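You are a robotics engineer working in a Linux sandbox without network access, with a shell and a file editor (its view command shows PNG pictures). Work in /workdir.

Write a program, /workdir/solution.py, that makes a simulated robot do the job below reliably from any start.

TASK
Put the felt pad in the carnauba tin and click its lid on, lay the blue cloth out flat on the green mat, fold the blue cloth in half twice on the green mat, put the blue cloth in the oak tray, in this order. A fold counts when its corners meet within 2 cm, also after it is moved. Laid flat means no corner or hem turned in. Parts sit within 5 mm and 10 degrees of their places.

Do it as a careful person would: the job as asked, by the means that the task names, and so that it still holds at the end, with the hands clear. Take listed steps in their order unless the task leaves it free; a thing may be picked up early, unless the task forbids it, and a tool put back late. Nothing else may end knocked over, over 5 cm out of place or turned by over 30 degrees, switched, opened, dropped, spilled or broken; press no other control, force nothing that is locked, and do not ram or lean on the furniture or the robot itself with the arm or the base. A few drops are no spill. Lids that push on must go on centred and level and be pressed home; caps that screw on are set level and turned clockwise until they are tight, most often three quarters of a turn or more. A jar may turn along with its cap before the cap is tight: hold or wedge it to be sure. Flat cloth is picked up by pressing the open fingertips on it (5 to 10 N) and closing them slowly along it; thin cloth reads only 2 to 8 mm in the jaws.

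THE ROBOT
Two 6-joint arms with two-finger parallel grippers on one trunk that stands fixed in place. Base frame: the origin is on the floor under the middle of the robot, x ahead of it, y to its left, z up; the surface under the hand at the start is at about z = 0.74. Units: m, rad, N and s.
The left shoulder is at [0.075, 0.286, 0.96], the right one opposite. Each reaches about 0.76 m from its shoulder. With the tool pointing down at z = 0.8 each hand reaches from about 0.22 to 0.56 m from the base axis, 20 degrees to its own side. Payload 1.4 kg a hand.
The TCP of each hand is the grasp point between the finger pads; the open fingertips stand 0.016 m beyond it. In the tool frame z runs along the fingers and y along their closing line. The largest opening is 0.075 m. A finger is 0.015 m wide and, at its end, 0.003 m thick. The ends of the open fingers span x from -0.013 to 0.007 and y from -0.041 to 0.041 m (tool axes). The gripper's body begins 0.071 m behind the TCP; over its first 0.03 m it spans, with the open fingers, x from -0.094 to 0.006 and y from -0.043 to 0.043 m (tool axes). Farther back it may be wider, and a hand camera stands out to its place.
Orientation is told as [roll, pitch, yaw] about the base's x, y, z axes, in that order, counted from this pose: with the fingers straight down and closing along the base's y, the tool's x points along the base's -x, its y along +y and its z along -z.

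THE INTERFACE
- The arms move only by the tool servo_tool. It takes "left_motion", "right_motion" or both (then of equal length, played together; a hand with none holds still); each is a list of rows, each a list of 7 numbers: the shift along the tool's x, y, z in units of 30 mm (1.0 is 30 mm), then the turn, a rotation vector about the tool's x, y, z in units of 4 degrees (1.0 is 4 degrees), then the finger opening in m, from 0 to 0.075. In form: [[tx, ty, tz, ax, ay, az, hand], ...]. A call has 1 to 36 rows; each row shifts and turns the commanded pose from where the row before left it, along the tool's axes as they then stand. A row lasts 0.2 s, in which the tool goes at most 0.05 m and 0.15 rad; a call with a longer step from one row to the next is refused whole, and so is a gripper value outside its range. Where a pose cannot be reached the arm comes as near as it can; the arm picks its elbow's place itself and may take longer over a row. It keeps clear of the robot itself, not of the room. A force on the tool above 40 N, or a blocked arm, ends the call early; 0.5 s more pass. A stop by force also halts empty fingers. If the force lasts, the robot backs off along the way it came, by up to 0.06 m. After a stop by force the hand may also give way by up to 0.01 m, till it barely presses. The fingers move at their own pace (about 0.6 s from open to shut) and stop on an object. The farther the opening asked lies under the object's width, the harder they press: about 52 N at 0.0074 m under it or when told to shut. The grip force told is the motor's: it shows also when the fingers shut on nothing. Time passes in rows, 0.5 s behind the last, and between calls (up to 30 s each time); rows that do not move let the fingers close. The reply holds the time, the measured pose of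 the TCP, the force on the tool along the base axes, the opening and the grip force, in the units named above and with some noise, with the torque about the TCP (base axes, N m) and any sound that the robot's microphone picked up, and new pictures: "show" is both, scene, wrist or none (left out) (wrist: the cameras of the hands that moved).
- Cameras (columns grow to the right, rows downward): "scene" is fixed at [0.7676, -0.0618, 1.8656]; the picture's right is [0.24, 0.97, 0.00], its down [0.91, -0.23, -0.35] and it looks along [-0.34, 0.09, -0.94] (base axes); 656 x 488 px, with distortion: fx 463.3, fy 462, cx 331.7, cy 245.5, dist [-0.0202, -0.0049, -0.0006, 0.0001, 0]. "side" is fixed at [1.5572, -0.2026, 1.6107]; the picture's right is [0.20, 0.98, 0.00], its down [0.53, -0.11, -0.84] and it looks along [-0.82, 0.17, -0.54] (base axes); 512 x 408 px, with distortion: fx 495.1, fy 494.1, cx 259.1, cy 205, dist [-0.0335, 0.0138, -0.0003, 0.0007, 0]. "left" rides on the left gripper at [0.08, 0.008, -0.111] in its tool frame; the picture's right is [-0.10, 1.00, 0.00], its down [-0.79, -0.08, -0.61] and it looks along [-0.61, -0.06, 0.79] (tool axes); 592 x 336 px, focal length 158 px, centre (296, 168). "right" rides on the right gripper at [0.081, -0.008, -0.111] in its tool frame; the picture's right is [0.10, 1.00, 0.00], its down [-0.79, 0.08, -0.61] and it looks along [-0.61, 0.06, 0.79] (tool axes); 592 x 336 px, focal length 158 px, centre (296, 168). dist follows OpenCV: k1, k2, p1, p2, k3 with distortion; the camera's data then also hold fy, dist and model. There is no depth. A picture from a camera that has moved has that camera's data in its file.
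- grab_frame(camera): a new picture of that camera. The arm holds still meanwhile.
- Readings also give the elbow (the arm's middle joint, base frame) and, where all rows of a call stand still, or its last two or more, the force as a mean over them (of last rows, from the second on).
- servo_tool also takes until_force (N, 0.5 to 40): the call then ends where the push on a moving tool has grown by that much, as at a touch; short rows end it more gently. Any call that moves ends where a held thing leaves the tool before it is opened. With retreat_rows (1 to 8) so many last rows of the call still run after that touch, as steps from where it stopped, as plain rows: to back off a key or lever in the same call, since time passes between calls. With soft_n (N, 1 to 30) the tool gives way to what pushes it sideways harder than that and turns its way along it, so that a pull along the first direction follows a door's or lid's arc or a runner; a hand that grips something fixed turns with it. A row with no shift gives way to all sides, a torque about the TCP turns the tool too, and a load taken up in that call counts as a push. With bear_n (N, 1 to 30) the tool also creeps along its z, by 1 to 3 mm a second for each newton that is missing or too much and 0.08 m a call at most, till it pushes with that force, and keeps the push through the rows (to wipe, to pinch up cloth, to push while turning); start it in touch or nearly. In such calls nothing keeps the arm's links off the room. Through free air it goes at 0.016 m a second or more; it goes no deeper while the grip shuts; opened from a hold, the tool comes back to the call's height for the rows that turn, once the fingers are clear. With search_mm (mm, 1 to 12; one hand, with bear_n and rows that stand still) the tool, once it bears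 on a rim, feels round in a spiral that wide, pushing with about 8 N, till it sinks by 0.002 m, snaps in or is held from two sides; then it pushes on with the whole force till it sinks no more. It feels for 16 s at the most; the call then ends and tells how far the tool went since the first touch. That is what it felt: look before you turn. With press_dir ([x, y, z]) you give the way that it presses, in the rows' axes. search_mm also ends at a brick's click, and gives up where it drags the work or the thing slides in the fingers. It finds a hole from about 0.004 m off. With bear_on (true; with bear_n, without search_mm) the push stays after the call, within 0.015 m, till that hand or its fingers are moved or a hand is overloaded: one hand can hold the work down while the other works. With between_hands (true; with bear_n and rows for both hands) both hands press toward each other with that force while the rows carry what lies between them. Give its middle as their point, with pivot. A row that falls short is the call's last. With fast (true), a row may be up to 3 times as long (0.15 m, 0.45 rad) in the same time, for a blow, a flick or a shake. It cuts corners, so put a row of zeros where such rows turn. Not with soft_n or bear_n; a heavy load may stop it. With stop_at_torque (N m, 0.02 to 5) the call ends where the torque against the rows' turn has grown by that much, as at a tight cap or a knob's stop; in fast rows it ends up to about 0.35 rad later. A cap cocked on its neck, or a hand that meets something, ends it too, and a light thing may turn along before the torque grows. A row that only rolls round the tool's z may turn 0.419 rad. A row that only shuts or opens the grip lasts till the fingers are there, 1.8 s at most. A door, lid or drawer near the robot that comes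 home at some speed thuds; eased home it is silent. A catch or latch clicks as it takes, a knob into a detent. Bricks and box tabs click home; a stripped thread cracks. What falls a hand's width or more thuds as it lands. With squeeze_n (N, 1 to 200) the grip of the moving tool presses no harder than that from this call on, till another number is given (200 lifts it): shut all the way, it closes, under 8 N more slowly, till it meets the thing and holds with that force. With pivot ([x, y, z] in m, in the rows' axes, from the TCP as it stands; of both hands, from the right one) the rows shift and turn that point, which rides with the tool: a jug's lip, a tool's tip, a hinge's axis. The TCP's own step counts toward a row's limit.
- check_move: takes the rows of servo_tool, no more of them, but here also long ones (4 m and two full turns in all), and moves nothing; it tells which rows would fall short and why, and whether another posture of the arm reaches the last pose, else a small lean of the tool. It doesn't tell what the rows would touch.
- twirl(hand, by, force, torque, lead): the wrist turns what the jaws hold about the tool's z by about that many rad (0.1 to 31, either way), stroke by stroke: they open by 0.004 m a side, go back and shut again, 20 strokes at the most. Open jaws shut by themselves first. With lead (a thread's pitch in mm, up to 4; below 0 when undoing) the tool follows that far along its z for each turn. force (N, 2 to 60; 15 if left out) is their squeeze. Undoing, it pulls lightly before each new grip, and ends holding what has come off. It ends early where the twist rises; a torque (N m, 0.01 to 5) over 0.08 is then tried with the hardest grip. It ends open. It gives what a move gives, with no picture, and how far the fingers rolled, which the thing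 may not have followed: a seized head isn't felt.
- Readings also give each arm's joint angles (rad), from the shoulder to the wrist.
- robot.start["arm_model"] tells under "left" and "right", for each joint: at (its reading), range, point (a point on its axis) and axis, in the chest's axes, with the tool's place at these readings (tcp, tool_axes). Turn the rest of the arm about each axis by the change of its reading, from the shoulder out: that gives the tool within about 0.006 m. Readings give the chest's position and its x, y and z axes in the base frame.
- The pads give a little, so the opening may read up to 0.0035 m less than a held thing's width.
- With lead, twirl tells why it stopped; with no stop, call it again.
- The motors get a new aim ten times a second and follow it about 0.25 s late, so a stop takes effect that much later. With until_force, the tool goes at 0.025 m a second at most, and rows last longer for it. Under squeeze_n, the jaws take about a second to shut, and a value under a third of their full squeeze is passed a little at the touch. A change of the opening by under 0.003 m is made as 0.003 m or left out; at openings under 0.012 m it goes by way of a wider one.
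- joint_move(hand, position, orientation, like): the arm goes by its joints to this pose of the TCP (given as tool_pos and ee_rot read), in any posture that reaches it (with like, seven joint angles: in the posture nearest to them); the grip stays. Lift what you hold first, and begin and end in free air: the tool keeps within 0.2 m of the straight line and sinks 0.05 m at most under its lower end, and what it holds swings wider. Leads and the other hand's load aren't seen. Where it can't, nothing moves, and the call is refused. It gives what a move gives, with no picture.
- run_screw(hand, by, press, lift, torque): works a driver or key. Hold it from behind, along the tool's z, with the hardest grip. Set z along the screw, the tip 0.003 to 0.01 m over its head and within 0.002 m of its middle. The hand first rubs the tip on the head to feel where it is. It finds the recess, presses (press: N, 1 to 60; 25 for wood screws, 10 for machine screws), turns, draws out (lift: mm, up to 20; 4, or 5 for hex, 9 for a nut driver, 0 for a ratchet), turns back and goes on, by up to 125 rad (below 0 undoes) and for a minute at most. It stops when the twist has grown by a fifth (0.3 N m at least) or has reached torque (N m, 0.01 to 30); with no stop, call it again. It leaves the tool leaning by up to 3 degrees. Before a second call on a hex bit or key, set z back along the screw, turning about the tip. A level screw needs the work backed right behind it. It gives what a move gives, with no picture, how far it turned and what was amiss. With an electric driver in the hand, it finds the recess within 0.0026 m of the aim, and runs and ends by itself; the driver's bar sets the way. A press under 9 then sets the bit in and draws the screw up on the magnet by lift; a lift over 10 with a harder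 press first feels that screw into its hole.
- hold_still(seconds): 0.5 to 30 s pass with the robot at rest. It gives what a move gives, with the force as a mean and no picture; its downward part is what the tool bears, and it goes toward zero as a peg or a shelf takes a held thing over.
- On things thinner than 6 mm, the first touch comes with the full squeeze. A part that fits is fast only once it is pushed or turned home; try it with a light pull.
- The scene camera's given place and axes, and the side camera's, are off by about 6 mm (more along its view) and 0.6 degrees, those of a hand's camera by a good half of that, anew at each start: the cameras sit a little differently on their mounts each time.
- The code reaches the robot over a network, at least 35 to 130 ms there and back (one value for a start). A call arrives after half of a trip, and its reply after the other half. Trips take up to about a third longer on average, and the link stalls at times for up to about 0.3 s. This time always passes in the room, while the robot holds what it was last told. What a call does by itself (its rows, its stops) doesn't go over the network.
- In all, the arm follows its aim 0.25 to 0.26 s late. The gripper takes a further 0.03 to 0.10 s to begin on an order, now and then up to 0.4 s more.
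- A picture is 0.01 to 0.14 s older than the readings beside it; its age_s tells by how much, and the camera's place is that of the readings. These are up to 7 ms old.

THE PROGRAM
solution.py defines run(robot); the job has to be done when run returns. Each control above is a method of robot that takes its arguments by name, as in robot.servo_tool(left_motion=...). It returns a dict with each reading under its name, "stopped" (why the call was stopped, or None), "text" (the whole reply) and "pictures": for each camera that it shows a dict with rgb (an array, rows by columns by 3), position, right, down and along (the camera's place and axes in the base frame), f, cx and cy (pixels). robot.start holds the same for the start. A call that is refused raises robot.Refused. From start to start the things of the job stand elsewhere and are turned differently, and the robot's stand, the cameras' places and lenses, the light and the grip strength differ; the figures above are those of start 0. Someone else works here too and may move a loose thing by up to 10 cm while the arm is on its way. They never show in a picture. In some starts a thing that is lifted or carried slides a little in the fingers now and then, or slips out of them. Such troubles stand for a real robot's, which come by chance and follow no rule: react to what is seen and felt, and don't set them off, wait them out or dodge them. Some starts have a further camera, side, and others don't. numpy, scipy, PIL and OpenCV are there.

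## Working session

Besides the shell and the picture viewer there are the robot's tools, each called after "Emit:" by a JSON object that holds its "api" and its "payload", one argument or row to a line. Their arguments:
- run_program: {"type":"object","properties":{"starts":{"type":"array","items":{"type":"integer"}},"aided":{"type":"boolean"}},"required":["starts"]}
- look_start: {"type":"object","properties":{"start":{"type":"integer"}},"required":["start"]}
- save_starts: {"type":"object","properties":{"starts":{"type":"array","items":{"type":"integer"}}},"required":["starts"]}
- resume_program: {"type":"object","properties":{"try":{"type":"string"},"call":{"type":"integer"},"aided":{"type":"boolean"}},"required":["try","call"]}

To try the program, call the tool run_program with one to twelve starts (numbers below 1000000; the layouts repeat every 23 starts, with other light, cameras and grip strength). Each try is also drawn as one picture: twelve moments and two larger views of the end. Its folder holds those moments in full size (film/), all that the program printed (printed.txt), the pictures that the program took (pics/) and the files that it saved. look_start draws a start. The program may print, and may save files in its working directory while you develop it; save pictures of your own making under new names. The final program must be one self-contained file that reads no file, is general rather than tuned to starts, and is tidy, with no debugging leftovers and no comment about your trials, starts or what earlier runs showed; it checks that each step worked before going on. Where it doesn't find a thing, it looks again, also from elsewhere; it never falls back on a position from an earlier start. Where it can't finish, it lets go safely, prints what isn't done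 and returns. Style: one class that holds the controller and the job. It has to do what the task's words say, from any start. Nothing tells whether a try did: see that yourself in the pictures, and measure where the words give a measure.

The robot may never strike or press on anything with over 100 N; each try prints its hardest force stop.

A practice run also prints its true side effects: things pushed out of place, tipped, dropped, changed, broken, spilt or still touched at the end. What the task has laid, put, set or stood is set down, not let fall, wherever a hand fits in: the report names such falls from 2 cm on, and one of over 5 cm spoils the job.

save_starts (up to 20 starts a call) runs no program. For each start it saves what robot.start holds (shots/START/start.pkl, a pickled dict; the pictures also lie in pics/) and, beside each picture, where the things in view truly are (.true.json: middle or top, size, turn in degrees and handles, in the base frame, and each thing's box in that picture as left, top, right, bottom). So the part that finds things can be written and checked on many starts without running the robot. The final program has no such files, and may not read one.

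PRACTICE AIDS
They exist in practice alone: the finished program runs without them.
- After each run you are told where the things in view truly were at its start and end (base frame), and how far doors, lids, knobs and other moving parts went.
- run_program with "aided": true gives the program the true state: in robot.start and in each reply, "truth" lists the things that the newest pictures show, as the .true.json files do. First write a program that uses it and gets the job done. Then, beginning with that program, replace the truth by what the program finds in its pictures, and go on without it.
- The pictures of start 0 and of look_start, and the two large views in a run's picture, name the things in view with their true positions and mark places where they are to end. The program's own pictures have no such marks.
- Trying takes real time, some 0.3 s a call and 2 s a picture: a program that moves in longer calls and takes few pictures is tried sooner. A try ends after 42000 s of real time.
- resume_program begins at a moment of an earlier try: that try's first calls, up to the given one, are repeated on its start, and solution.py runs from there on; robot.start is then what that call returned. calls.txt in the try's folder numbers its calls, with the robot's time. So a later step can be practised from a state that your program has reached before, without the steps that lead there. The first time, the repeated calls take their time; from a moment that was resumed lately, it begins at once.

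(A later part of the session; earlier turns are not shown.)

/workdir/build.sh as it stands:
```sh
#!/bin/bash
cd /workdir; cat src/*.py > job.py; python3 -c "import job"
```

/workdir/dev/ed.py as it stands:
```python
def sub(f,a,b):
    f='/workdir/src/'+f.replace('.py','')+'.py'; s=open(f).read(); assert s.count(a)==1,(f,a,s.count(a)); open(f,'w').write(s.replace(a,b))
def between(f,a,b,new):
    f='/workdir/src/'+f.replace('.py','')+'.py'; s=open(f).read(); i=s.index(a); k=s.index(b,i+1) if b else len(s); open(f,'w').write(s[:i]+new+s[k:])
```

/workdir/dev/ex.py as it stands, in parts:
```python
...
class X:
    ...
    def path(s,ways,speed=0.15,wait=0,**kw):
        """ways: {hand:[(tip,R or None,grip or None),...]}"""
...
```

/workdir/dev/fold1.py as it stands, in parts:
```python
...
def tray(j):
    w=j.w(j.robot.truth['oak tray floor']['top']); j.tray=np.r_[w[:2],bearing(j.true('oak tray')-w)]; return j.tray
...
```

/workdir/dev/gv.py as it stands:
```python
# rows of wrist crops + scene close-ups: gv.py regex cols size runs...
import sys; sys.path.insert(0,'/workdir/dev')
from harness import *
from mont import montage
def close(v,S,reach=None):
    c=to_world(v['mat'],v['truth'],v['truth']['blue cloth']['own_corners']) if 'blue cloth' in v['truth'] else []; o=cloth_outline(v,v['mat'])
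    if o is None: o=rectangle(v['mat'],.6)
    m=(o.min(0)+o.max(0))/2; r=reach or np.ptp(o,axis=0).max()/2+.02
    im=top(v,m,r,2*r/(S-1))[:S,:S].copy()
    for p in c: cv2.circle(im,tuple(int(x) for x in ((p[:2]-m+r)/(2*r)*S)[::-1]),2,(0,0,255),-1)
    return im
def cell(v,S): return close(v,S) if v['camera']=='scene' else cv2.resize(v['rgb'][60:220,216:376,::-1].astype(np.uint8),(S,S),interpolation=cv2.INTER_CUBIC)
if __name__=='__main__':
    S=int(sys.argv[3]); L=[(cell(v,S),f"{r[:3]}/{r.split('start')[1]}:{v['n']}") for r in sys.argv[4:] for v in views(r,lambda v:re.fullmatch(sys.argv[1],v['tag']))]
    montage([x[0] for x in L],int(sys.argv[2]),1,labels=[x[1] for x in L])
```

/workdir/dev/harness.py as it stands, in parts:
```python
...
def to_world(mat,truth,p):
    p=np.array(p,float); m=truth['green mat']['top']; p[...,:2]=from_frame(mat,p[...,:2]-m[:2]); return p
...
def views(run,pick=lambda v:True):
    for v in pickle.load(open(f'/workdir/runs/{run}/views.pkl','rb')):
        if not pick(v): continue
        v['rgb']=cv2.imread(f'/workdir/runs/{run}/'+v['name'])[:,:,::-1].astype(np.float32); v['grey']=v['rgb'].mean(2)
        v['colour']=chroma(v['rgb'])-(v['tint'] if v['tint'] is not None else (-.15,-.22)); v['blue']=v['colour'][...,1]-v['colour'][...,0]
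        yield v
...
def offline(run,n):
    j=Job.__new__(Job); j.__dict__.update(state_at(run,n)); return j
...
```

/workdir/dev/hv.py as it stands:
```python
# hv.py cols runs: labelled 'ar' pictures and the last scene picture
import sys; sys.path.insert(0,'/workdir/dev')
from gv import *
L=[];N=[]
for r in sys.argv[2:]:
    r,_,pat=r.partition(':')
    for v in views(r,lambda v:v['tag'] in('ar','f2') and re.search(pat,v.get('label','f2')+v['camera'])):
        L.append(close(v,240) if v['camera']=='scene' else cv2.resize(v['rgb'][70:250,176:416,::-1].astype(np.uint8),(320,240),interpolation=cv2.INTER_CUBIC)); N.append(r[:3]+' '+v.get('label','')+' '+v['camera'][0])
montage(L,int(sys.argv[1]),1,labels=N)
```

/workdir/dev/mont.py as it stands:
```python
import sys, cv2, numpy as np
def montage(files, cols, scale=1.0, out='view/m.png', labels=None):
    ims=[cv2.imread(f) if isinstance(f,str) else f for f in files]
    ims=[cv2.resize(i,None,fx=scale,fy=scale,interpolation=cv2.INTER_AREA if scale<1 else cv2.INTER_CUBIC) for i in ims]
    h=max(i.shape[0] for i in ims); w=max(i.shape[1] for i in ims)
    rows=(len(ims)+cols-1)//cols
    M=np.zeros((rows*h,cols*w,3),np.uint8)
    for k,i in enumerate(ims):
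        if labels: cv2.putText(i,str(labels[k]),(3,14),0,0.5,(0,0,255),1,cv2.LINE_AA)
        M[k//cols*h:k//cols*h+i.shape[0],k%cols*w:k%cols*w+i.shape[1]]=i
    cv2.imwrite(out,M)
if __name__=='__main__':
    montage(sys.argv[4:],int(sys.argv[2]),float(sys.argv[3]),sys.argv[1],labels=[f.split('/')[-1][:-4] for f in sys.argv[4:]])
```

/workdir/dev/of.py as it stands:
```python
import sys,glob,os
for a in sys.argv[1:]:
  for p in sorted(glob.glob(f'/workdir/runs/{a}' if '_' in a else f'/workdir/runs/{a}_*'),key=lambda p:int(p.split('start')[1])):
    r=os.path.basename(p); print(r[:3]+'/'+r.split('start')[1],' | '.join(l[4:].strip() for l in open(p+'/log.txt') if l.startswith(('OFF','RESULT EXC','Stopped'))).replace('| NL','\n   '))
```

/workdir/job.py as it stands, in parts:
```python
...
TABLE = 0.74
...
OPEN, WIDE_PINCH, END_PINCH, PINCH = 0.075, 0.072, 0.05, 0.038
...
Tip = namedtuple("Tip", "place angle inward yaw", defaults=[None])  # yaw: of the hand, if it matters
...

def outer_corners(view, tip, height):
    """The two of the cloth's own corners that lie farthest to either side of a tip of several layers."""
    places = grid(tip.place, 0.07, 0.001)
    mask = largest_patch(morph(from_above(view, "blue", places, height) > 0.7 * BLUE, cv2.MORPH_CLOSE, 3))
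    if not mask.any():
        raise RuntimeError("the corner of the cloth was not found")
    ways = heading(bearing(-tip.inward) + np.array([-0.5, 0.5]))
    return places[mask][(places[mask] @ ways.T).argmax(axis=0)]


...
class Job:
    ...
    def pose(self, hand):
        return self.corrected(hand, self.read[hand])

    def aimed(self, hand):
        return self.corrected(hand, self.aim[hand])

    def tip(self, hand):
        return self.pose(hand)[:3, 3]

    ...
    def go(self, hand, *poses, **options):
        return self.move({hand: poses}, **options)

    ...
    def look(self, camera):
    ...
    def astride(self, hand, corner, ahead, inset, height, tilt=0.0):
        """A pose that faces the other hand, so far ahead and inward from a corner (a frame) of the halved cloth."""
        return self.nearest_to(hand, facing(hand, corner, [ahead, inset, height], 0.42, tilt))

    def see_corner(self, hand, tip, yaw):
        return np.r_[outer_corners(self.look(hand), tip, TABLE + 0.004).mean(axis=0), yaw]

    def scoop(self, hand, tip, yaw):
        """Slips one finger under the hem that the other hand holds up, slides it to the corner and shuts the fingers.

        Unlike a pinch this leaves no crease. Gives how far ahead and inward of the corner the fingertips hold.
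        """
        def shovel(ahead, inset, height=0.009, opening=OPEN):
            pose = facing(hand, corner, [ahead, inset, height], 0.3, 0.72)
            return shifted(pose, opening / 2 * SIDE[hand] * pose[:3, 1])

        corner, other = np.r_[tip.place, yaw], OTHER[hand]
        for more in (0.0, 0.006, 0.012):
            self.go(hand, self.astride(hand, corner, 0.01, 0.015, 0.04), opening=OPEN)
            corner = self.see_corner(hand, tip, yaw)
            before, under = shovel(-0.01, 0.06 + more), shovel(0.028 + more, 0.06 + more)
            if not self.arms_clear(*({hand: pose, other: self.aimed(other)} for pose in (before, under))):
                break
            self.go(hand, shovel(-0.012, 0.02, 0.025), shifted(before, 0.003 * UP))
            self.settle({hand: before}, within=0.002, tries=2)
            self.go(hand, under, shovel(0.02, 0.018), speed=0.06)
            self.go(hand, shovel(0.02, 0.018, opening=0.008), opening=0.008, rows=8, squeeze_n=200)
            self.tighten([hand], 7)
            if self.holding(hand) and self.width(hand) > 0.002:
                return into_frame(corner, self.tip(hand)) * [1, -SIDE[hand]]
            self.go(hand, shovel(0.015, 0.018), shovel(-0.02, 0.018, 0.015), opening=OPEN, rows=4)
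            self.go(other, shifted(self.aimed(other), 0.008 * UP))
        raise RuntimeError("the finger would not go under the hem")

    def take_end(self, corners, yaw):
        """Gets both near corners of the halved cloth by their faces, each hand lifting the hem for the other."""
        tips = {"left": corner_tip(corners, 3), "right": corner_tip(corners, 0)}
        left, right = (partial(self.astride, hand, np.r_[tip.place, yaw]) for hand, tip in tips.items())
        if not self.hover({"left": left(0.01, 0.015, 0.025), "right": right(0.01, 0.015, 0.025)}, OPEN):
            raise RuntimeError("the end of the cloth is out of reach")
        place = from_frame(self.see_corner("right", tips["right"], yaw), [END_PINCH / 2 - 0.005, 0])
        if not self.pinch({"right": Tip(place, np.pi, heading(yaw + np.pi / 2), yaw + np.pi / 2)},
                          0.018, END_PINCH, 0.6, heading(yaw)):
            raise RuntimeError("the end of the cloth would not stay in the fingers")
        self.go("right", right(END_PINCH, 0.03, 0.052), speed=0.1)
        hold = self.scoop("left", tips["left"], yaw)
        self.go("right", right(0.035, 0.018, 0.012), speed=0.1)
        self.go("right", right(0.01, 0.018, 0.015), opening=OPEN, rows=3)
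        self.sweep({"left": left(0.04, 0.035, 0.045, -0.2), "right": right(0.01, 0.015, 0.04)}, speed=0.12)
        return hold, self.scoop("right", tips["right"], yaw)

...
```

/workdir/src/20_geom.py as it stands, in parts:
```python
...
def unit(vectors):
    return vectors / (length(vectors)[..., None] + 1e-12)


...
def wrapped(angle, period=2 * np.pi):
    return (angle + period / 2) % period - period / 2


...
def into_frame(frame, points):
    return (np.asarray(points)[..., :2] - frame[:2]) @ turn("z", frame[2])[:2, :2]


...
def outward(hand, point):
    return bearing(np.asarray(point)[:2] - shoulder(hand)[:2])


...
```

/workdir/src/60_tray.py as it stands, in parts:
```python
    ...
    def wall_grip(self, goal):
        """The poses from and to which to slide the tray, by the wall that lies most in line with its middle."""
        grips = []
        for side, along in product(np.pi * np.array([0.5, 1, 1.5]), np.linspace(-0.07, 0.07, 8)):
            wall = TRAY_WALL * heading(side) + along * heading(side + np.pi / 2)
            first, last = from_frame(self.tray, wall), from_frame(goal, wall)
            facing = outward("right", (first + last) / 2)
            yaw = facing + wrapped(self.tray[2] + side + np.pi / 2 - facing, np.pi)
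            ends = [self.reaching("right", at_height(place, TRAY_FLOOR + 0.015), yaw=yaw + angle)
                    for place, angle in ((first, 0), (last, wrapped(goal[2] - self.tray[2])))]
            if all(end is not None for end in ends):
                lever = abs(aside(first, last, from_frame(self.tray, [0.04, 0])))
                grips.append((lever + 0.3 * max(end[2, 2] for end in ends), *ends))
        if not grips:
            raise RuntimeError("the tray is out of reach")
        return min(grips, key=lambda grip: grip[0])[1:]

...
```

```bash
cd /workdir; python dev/of.py 173 179; python dev/hv.py 5 179_start21
```

```text
173/21 f1 #217 [] m78 
    #217 t359 z[9,1,2,2] 0.95 | mid l1 r-1 | f1 #242 [[-1,-4,3],[-3,4,2]] m6 | sw #249  m5 | nip [[-3,-16,-1],[-4,-18,-6]] | laid [[50,-18],[46,-18]] w9.2/10 w10.4/18 | #285 saw 10 n91 s[1,3] =20 [[-3,-2,1],[-5,-14,11],[-10,-9,14]] | STOW #285 | li | w4.6 | #309 saw 6 n84 s[-6,-6] =25 [[3,18,2],[1,10,16],[-1,18,17]] | DONE t557
179/21 f1 #217 [] m78 
    #217 t359 z[9,1,2,2] 0.95 | mid l1 r-5 | f1 #241 [[0,-12,4],[6,4,0]] m8 | sw #248  m8 | s [[4,-5,1],[11,-1,3]] | l2.0/0 [[26,-45],[28,-51]] | l2.0/51 [[42,-16],[38,-38]] | the finger would not go under the hem | LT EXC RuntimeError('the finger would not go under the hem')
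```

View /workdir/view/m.png

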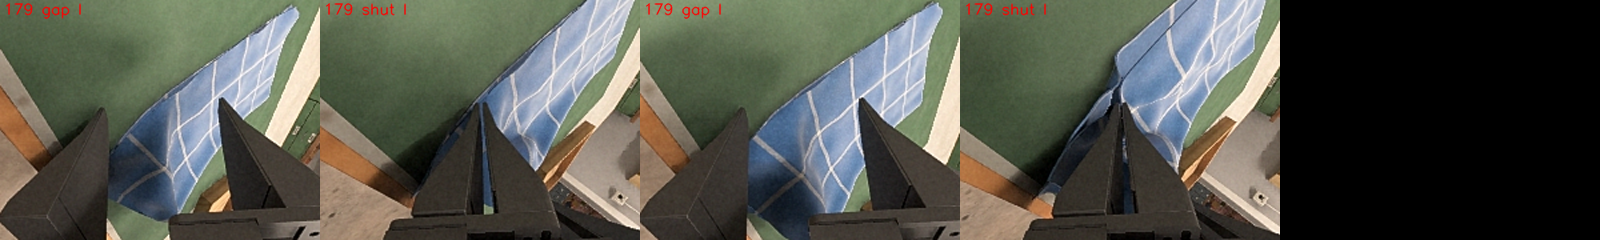

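```bash
cd /workdir && sed -n '/OFF sw/,/OFF l2/p' runs/179_start21/log.txt | cut -c1-170; ls runs/179_start21/v | tail -14; python dev/mont.py view/m.png 2 1 $(ls runs/179_start21/v/*see_corner* | head -2)
```

```text
OFF sw #248  m8
OFF s [[4,-5,1],[11,-1,3]]
#249 t425+5.3 hover l[0.31  0.131 0.817] F[0 1 0] w75.0 g0 r[ 0.317 -0.113  0.817] F[1 0 0] w75.0 g0 
#250 t426+0.9 sweep l[0.31  0.075 0.785] F[-1  1  0] w75.0 g0 r[ 0.313 -0.057  0.784] F[-2 -2  0] w75.0 g0 
#251 t427+1.0 settle l[0.311 0.073 0.781] F[-1  1  0] w75.0 g0 r[ 0.314 -0.055  0.781] F[-1  0  0] w75.0 g0 
#253 t428+1.7 hover r[ 0.327 -0.048  0.792] F[0 0 0] w50.1 g0 
#254 t429+0.8 sweep r[ 0.327 -0.049  0.761] F[-1  1  1] w50.1 g0 
#255 t430+0.9 settle r[ 0.328 -0.05   0.757] F[0 1 0] w50.1 g0 
#256 t432+1.6 sweep r[ 0.328 -0.05   0.745] F[-3 -3 12] w49.8 g0 
#257 t434+2.0 sweep r[ 0.344 -0.05   0.745] F[-2 -1 10] w7.8 g1 
#258 t435+1.4 sweep r[ 0.345 -0.05   0.745] F[-2 -1 10] w5.3 g4 
#259 t436+1.5 sweep r[ 0.345 -0.05   0.745] F[-1  0  9] w4.4 g20 
#260 t437+0.8 sweep r[ 0.347 -0.047  0.746] F[-1 -1  4] w4.3 g20 
#261 t438+0.9 sweep r[ 0.345 -0.05   0.758] F[ 0  1 -1] w4.3 g20 
#262 t439+1.0 take_end r[ 0.354 -0.045  0.789] F[-1 -2  0] w4.3 g20 
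#263 t440+0.8 scoop l[0.312 0.072 0.781] F[0 0 1] w75.0 g0 
#266 t442+2.1 scoop l[0.35  0.062 0.77 ] F[-3 16  7] w74.9 g0 
#268 t444+2.2 scoop l[0.356 0.063 0.767] F[-12   6  16] w74.5 g0 
#269 t446+2.2 scoop l[0.351 0.043 0.753] F[-1  1  1] w8.7 g0 
#270 t448+1.3 sweep l[0.351 0.044 0.752] F[ 0 -1  0] w5.5 g0 
#271 t449+1.2 sweep l[0.351 0.045 0.753] F[0 0 1] w2.0 g0 
OFF l2.0/0 [[26,-45],[28,-51]]
222_left_pinch_middles.png
223_right_pinch_middles.png
234_left_pinch_middles.png
235_right_pinch_middles.png
241_scene_see_cloth.png
248_scene_see_cloth.png
252_right_see_corner.png
264_left_see_corner.png
267_left_ar.png
272_left_ar.png
276_left_see_corner.png
279_left_ar.png
284_left_ar.png
288_left_see_corner.png
```

View /workdir/view/m.png

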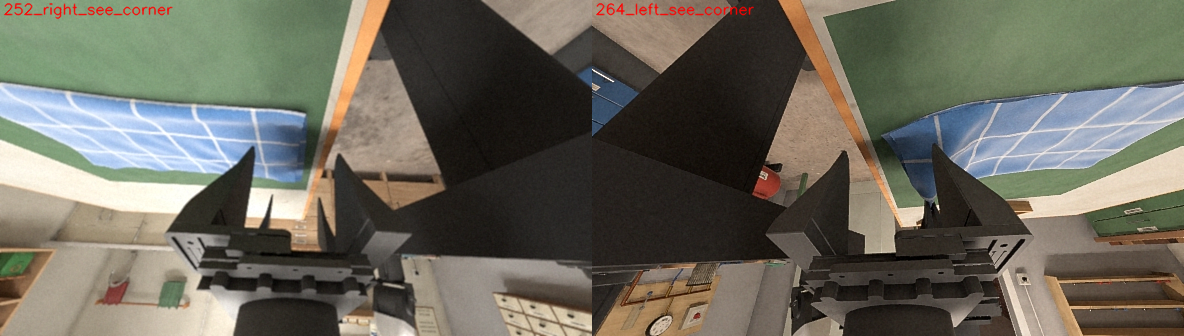

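```bash
cd /workdir && cat > dev/cv2v.py <<'EOF'
# cv2v.py cols runs: see_corner pictures, raw crop and from above
import sys; sys.path.insert(0,'/workdir/dev')
from gv import *
L=[];N=[]
for r in sys.argv[2:]:
    r,_,ns=r.partition(':')
    for v in views(r,lambda v:str(v['n']) in ns.split(',')):
        T=to_world(v['mat'],v['truth'],v['truth']['blue cloth']['own_corners']); T=T[np.argsort(T[:,0])[:2]]; print(v['n'],T.round(3).tolist(),v['hands']['right'][:3,3],v['hands']['right'][:3,2])
        L.append(cv2.resize(v['rgb'][90:225,236:416,::-1].astype(np.uint8),(400,300),interpolation=cv2.INTER_CUBIC)); N.append(r[:3]+' %d'%v['n'])
montage(L,int(sys.argv[1]),1,labels=N)
EOF
ls runs/178_start5/v | head -5; python dev/cv2v.py 3 179_start21:252,264 178_start5:148
```

```text
133_scene_see_cloth.png
137_right_fold_over.png
148_left_scoop.png
149_left_ar.png
155_left_ar.png
252 [[0.304, 0.084, 0.748], [0.315, 0.083, 0.751]] [ 0.315 -0.055  0.782] [ 0.03   0.413 -0.91 ]
264 [[0.303, 0.056, 0.745], [0.312, 0.06, 0.747]] [ 0.354 -0.045  0.789] [ 0.02   0.409 -0.912]
148 [[0.314, 0.041, 0.745], [0.316, 0.041, 0.746]] [ 0.358 -0.085  0.792] [ 0.032  0.411 -0.911]
```

View /workdir/view/m.png

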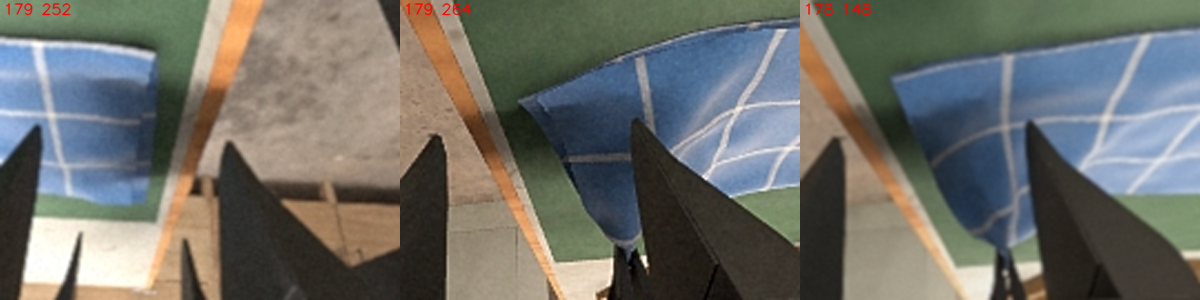

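```bash
cd /workdir && cat > /tmp/r.py <<'EOF'
import sys; sys.path.insert(0,'/workdir/dev')
from harness import *
for r,ns in (('179_start21',(263,266,268,269)),('178_start5',(151,152,156))):
  for n in ns:
    j=offline(r,n); print(n,j.aimed('left')[:3,3],j.tip('left'),j.aimed('left')[:3,2],j.pose('left')[:3,2],'R',j.aimed('right')[:3,3],j.tip('right'),np.round(j.reading['right_wrist_force']))
for v in views('179_start21',lambda v:v['n']==264):
    print(outer_corners(v,Tip(np.array([.303,.088]),1.57,unit(np.array([1,-1.]))),TABLE+.004))
EOF
python /tmp/r.py; grep -n -i 'check_move' runs/179_start21/calls.txt | tail -3 | cut -c1-400
```

```text
263 [0.311 0.072 0.78 ] [0.312 0.072 0.781] [-0.028 -0.407 -0.913] [-0.028 -0.408 -0.913] R [ 0.355 -0.043  0.792] [ 0.354 -0.045  0.789] [-0. -1.  0.]
266 [0.342 0.003 0.777] [0.35  0.062 0.77 ] [ 0.609 -0.337 -0.718] [ 0.658 -0.167 -0.734] R [ 0.355 -0.043  0.792] [ 0.34  -0.083  0.783] [ -0. -12.   0.]
268 [0.375 0.043 0.774] [0.356 0.063 0.767] [ 0.609 -0.337 -0.718] [ 0.571 -0.262 -0.778] R [ 0.355 -0.043  0.792] [ 0.343 -0.064  0.788] [-1. -8.  5.]
269 [0.35  0.045 0.752] [0.351 0.043 0.753] [ 0.609 -0.337 -0.718] [ 0.613 -0.341 -0.713] R [ 0.355 -0.043  0.792] [ 0.351 -0.053  0.789] [-1. -1.  0.]
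151 [0.326 0.018 0.79 ] [0.327 0.017 0.792] [ 0.602 -0.349 -0.718] [ 0.599 -0.358 -0.716] R [ 0.361 -0.084  0.792] [ 0.356 -0.086  0.791] [-0.  0. -0.]
152 [ 0.323 -0.021  0.777] [ 0.323 -0.021  0.78 ] [ 0.602 -0.349 -0.718] [ 0.601 -0.36  -0.714] R [ 0.361 -0.084  0.792] [ 0.356 -0.086  0.791] [ 1.  1. -1.]
156 [0.358 0.018 0.774] [0.356 0.013 0.773] [ 0.602 -0.349 -0.718] [ 0.587 -0.369 -0.721] R [ 0.361 -0.084  0.792] [ 0.363 -0.088  0.792] [-0. -1. -1.]
[[0.355 0.075]
 [0.302 0.053]]
265:265 440.1 s check_move
277:277 454.0 s check_move
289:289 468.1 s check_move
```

```bash
cd /workdir/dev && cat > e.py <<'EOF'
from ed import *
sub('42_cloth_vision','def outer_corners(view, tip, height):','def outer_corners(view, tip, height, fan=0.5):')
sub('42_cloth_vision','np.array([-0.5, 0.5]))','np.array([-fan, fan]))')
sub('70_cloth','outer_corners(self.look(hand), tip, TABLE + 0.004).mean','outer_corners(self.look(hand), tip, TABLE + 0.004, 0.15).mean')
sub('70_cloth','''            before, under = shovel(-0.01, 0.06 + more), shovel(0.028 + more, 0.06 + more)
''','''            entry = min(0.06, abs(into_frame(corner, self.tip(other))[1]) / 2) + more
            aloof, before, under = shovel(-0.012, -0.01, 0.025), shovel(-0.01, entry), shovel(0.028 + more, entry)
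''')
sub('70_cloth','for pose in (before, under))','for pose in (aloof, before, under))')
sub('70_cloth','self.go(hand, shovel(-0.012, 0.02, 0.025), shifted','self.go(hand, aloof, shifted')
sub('70_cloth','self.astride(hand, corner, 0.01, 0.015, 0.04), opening','self.astride(hand, corner, 0.01, 0.005, 0.04), opening')
sub('70_cloth','left(0.01, 0.015, 0.025), "right": right(0.01, 0.015, 0.025)','left(0.01, 0.005, 0.025), "right": right(0.01, 0.015, 0.025)')
sub('70_cloth','right(END_PINCH, 0.03, 0.052)','right(END_PINCH, 0.034, 0.052, -0.4)')
sub('70_cloth','left(0.04, 0.035, 0.045, -0.2), "right": right(0.01, 0.015, 0.04)','left(0.04, 0.035, 0.045, -0.35), "right": right(0.01, 0.005, 0.04)')
sub('60_tray','facing = outward("right", (first + last) / 2)','out = outward("right", (first + last) / 2)')
sub('60_tray','yaw = facing + wrapped(self.tray[2] + side + np.pi / 2 - facing, np.pi)','yaw = out + wrapped(self.tray[2] + side + np.pi / 2 - out, np.pi)')
EOF
python e.py && cd .. && ./build.sh; grep -n facing src/60_tray.py; sed -n 1,110p src/60_tray.py
```

```text
    def views_of(self, place, height):
        """Pictures of a place, one after the other: the scene camera's, then the right hand's from above."""
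        self.park()
        yield self.look("scene")
        for shift in ([0.0, 0.0], [-0.06, 0.06], [0.0, -0.08]):
            point = at_height(place + shift, TABLE + height)
            self.travel({"right": self.nearest_to("right", leaning(point, outward("right", point), -0.4))}, rest=1)
            yield self.look("right")

    # ------------------------------------------------------------ the tray

    def see_tray(self, near):
        for view in self.views_of(near, 0.2):
            tray = find_tray(view, self.mat)
            if tray is not None:
                self.tray = tray
                return
        raise RuntimeError("the oak tray was not found")

    def wall_grip(self, goal):
        """The poses from and to which to slide the tray, by the wall that lies most in line with its middle."""
        grips = []
        for side, along in product(np.pi * np.array([0.5, 1, 1.5]), np.linspace(-0.07, 0.07, 8)):
            wall = TRAY_WALL * heading(side) + along * heading(side + np.pi / 2)
            first, last = from_frame(self.tray, wall), from_frame(goal, wall)
            out = outward("right", (first + last) / 2)
            yaw = out + wrapped(self.tray[2] + side + np.pi / 2 - out, np.pi)
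            ends = [self.reaching("right", at_height(place, TRAY_FLOOR + 0.015), yaw=yaw + angle)
                    for place, angle in ((first, 0), (last, wrapped(goal[2] - self.tray[2])))]
            if all(end is not None for end in ends):
                lever = abs(aside(first, last, from_frame(self.tray, [0.04, 0])))
                grips.append((lever + 0.3 * max(end[2, 2] for end in ends), *ends))
        if not grips:
            raise RuntimeError("the tray is out of reach")
        return min(grips, key=lambda grip: grip[0])[1:]

    def slide_tray(self, goal):
        """Slides the tray over the bench into this frame."""
        for within in (0.012, 0.016, 0.02, 0.028, 0.036):
            if length(goal[:2] - self.tray[:2]) < within and abs(wrapped(goal[2] - self.tray[2])) < 6 * within:
                return
            start, end = self.wall_grip(goal)
            self.travel({"right": shifted(start, 0.025 * UP)}, opening=0.028)
            self.settle({"right": shifted(start, 0.025 * UP)}, within=0.003)
            self.go("right", start, speed=0.08)
            self.go("right", None, opening=0.0, squeeze_n=200)
            if self.width("right") > 0.004:
                self.go("right", end, speed=0.06, rest=2)
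                self.go("right", shifted(end, np.clip(end[:3, 3] - self.tip("right"), -0.04, 0.04)), speed=0.06)
                self.go("right", self.pose("right"))
            self.let_go("right", opening=0.024)
            self.see_tray(goal[:2])
        raise RuntimeError("the tray would not slide")

    def plan_bench(self):
        """Chooses where the tray stands during the work, and over which corner of its well the cloth will come."""
        reach = from_frame(self.tray, list(product((-TRAY_OUTER, TRAY_LEDGE), (-TRAY_OUTER, TRAY_OUTER))))
        away = min(0, self.spot[1] - CLOTH / 2 - 0.045 - reach[:, 1].max())
        plans = []
        for corner, hindrance in ((-1, 0.6), (1, 0.15), (3, 0.0), (5, 0.0)):
            way = self.tray[2] + corner * np.pi / 4
            start = self.tray[0] + RUN_UP * np.cos(way)
            ahead = np.clip(start, max(self.mat[0] - 0.12, 0.35), 0.6) - start
            plans.append((abs(wrapped(way - np.pi / 2)) + hindrance + 4 * abs(ahead), ahead, corner * np.pi / 4))
        _, ahead, self.entry = min(plans)
        to_bench_edge = min(0, self.mat[0] - MAT / 2 - 0.015 - reach[:, 0].min())
        return self.tray + [max(ahead, to_bench_edge), away, 0]

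    # ------------------------------------------------------------ pad, tin and lid

    def spy(self, view, thing, near, reach):
        """The middle of the top of pad or lid, if it shows near a place."""
        for within in (reach, 0.02):
            on_tin = thing is LID and length(near - self.tin) < 0.02
            level = SEAT if on_tin else level_at(self.tray, near)
            near = find_round(view, thing, near, within, level, thing.look)
            if near is None:
                return None
        return at_height(near, level + thing.height)

    def seek(self, thing):
        middle = from_frame(self.tray, [0.07, 0])
        for view in self.views_of(middle, 0.16):
            top = self.spy(view, thing, middle, 0.3)
            if top is not None:
                return top
        raise RuntimeError(f"the {thing.name} was not found")

    def views_of_tin(self):
        for height in (0.035, 0.06):
            above = self.reaching("right", at_height(self.tin, RIM + height), 0.2)
            if above is None:
                raise RuntimeError("the tin is out of reach")
            self.travel({"right": above}, height=above[2, 3], opening=OPEN, rest=1)
            yield self.look("right")

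    def seek_tin(self):
        """Finds the open tin on the tray's ledge, and measures its place from close by."""
        ledge = from_frame(self.tray, [(TRAY_OUTER + TRAY_LEDGE) / 2, 0])
        for view in self.views_of(ledge, 0.16):
            self.tin = find_round(view, TIN, ledge, 0.12, LEDGE_TOP, TIN.look)
            for close in () if self.tin is None else self.views_of_tin():
                place = find_round(close, TIN, self.tin, 0.03, LEDGE_TOP, TIN.look)
                if place is not None:
                    self.tin = place
                    return
        raise RuntimeError("the tin was not found")

    def grip_round(self, top, opening):
```

Emit:
{"api": "resume_program", "payload": {
  "try": "171_start21",
  "call": 216,
  "aided": true
}}

```text
start 21: the program ran to its end; ended at 494 s after 98 calls; force stops 0; side effects: polishing cloth is still touched; picture: runs/180_start21/film.png
truly, at the start (base frame, m): felt pad middle [0.504, -0.333, 0.757], turned -21.0 degrees; carnauba tin lid middle [0.517, -0.482, 0.765], turned -111.0 degrees; blue cloth middle [0.523, 0.199, 0.757], its own corners [[0.497, 0.255, 0.741], [0.431, 0.195, 0.761], [0.625, 0.15, 0.743], [0.619, 0.284, 0.741]], 26% lying open; green mat top [0.52, -0.08, 0.74], turned -90.0 degrees; oak tray top [0.531, -0.32, 0.748], turned -21.0 degrees; carnauba wax tin middle [0.428, -0.448, 0.769], turned -21.0 degrees; oak tray middle [0.516, -0.359, 0.756], turned -21.0 degrees
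truly, at the end (base frame, m): carnauba tin lid middle [0.43, -0.527, 0.787], turned -54.0 degrees; blue cloth middle [0.467, 0.0, 0.753], its own corners [[0.535, 0.065, 0.741], [0.538, 0.06, 0.741], [0.515, 0.063, 0.819], [0.508, 0.074, 0.824]], 24% lying open; green mat top [0.52, -0.08, 0.74], turned -90.0 degrees; oak tray top [0.532, -0.399, 0.748], turned -21.0 degrees; oak tray middle [0.517, -0.438, 0.756], turned -21.0 degrees
EXC RuntimeError('the end of the cloth would not stay in the fingers') real 418 cpu 2
```

```bash
cd /workdir; python dev/of.py 180; python dev/hv.py 4 180_start21
```

```text
180/21 f1 #217 [] m78 
    #217 t359 z[9,1,2,2] 0.95 | mid l1 r-4 | f1 #243 [[0,-11,4],[5,4,0]] m8 | sw #250  m7 | s [[3,-6,0],[10,-2,3]] | l2.9/8 [[16,21],[22,25]] | h[24,19] | r1.0/0 | r3.0/10 | h[24,19] | the end of the cloth would not stay in the fingers | LT EXC RuntimeError('the end of the cloth would not stay in the fingers')
```

View /workdir/view/m.png

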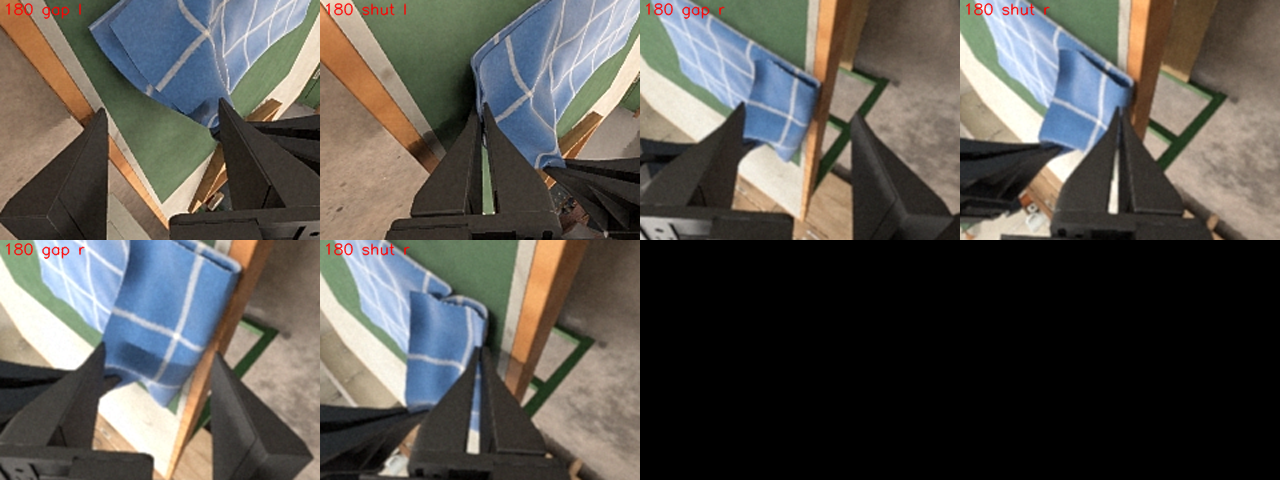

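```bash
cd /workdir && sed -n '/OFF sw/,/OFF r1/p' runs/180_start21/log.txt | cut -c1-150 | tail -n +10; f=$(ls runs/180_start21/v/ | grep see_corner | cut -c1-3 | head -3 | tr '\n' ','); python dev/cv2v.py 3 180_start21:$f
```

```text
#259 t434+2.1 sweep r[ 0.342 -0.051  0.745] F[-3  0 13] w6.8 g3 
#260 t436+2.0 sweep r[ 0.345 -0.046  0.747] F[0 0 1] w5.3 g6 stopped in row 1 (right hand): the held thing left the tool; the commanded pose is now th
#261 t436+0.7 aim_here l[0.309 0.085 0.781] F[0 0 0] w75.0 g0 
#262 t437+0.8 aim_here r[ 0.345 -0.047  0.747] F[0 1 0] w5.3 g7 
#263 t438+0.9 sweep r[ 0.345 -0.049  0.745] F[-2 -1 10] w5.3 g7 
#264 t439+0.8 sweep r[ 0.345 -0.047  0.746] F[-1  0  2] w5.3 g7 
#265 t440+1.0 sweep r[ 0.342 -0.051  0.757] F[-1  0 -2] w5.2 g7 
#266 t441+1.3 take_end r[ 0.352 -0.037  0.793] F[-2 -1  0] w5.2 g6 
#267 t442+0.8 scoop l[0.31  0.083 0.781] F[0 0 0] w75.0 g0 
#270 t444+2.3 scoop l[0.313 0.016 0.778] F[0 1 0] w75.0 g0 
#271 t445+1.0 settle l[0.312 0.017 0.773] F[0 1 0] w75.0 g0 
#272 t446+1.0 settle l[0.313 0.014 0.774] F[0 0 0] w75.0 g0 
#274 t448+2.0 scoop l[0.343 0.044 0.772] F[ 0 -1 -1] w75.0 g0 
#275 t451+2.2 scoop l[0.322 0.045 0.754] F[ 2 -1  1] w7.9 g0 
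#276 t452+1.8 sweep l[0.321 0.045 0.753] F[0 1 0] w5.1 g0 
#277 t454+1.3 sweep l[0.321 0.044 0.754] F[0 0 0] w2.9 g8 
OFF l2.9/8 [[16,21],[22,25]]
OFF h[24,19]
#279 t455+1.2 take_end r[ 0.338 -0.049  0.752] F[1 1 0] w5.1 g6 
#280 t456+1.2 take_end r[ 0.331 -0.053  0.758] F[ 4 -1 -1] w74.5 g0 
#281 t458+2.4 sweep l[0.258 0.054 0.803] F[-23   1   4] w2.9 g8 r[ 0.405 -0.073  0.803] F[20  0 -3] w73.2 g0 
#282 t459+0.8 scoop r[ 0.406 -0.073  0.803] F[22  0 -6] w73.2 g0 
#285 t461+2.0 scoop r[ 0.26  -0.06   0.792] F[0 1 1] w74.7 g0  right hand out of reach, approached as far as the arm can: row 6 (row 6: the arm would 
#286 t462+0.8 aim_here l[0.334 0.057 0.784] F[ 2 -1 -1] w2.9 g8 
#287 t463+0.8 aim_here r[ 0.26  -0.06   0.792] F[0 0 0] w74.7 g0 
#289 t466+2.6 scoop r[ 0.279 -0.036  0.772] F[ 1  1 -2] w74.7 g0 
#290 t467+1.6 scoop r[ 0.267 -0.034  0.763] F[0 0 1] w32.8 g0  right hand out of reach, approached as far as the arm can: row 5 (row 5: the arm would 
#291 t468+0.7 aim_here l[0.334 0.058 0.784] F[0 0 1] w2.9 g8 
#292 t469+0.8 aim_here r[ 0.267 -0.034  0.764] F[0 1 0] w32.8 g0 
#293 t470+1.0 sweep r[ 0.267 -0.034  0.764] F[1 0 1] w5.5 g0 
#294 t471+1.3 sweep r[ 0.267 -0.034  0.763] F[ 0 -1  1] w1.0 g0 
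OFF r1.0/0
254 [[0.303, 0.087, 0.748], [0.313, 0.085, 0.751]] [ 0.311 -0.052  0.781] [ 0.031  0.412 -0.911]
268 [[0.3, 0.07, 0.747], [0.309, 0.067, 0.75]] [ 0.353 -0.037  0.793] [-0.317  0.429 -0.846]
283 [[0.268, 0.075, 0.807], [0.268, 0.083, 0.814]] [ 0.406 -0.074  0.804] [ 0.374  0.367 -0.852]
```

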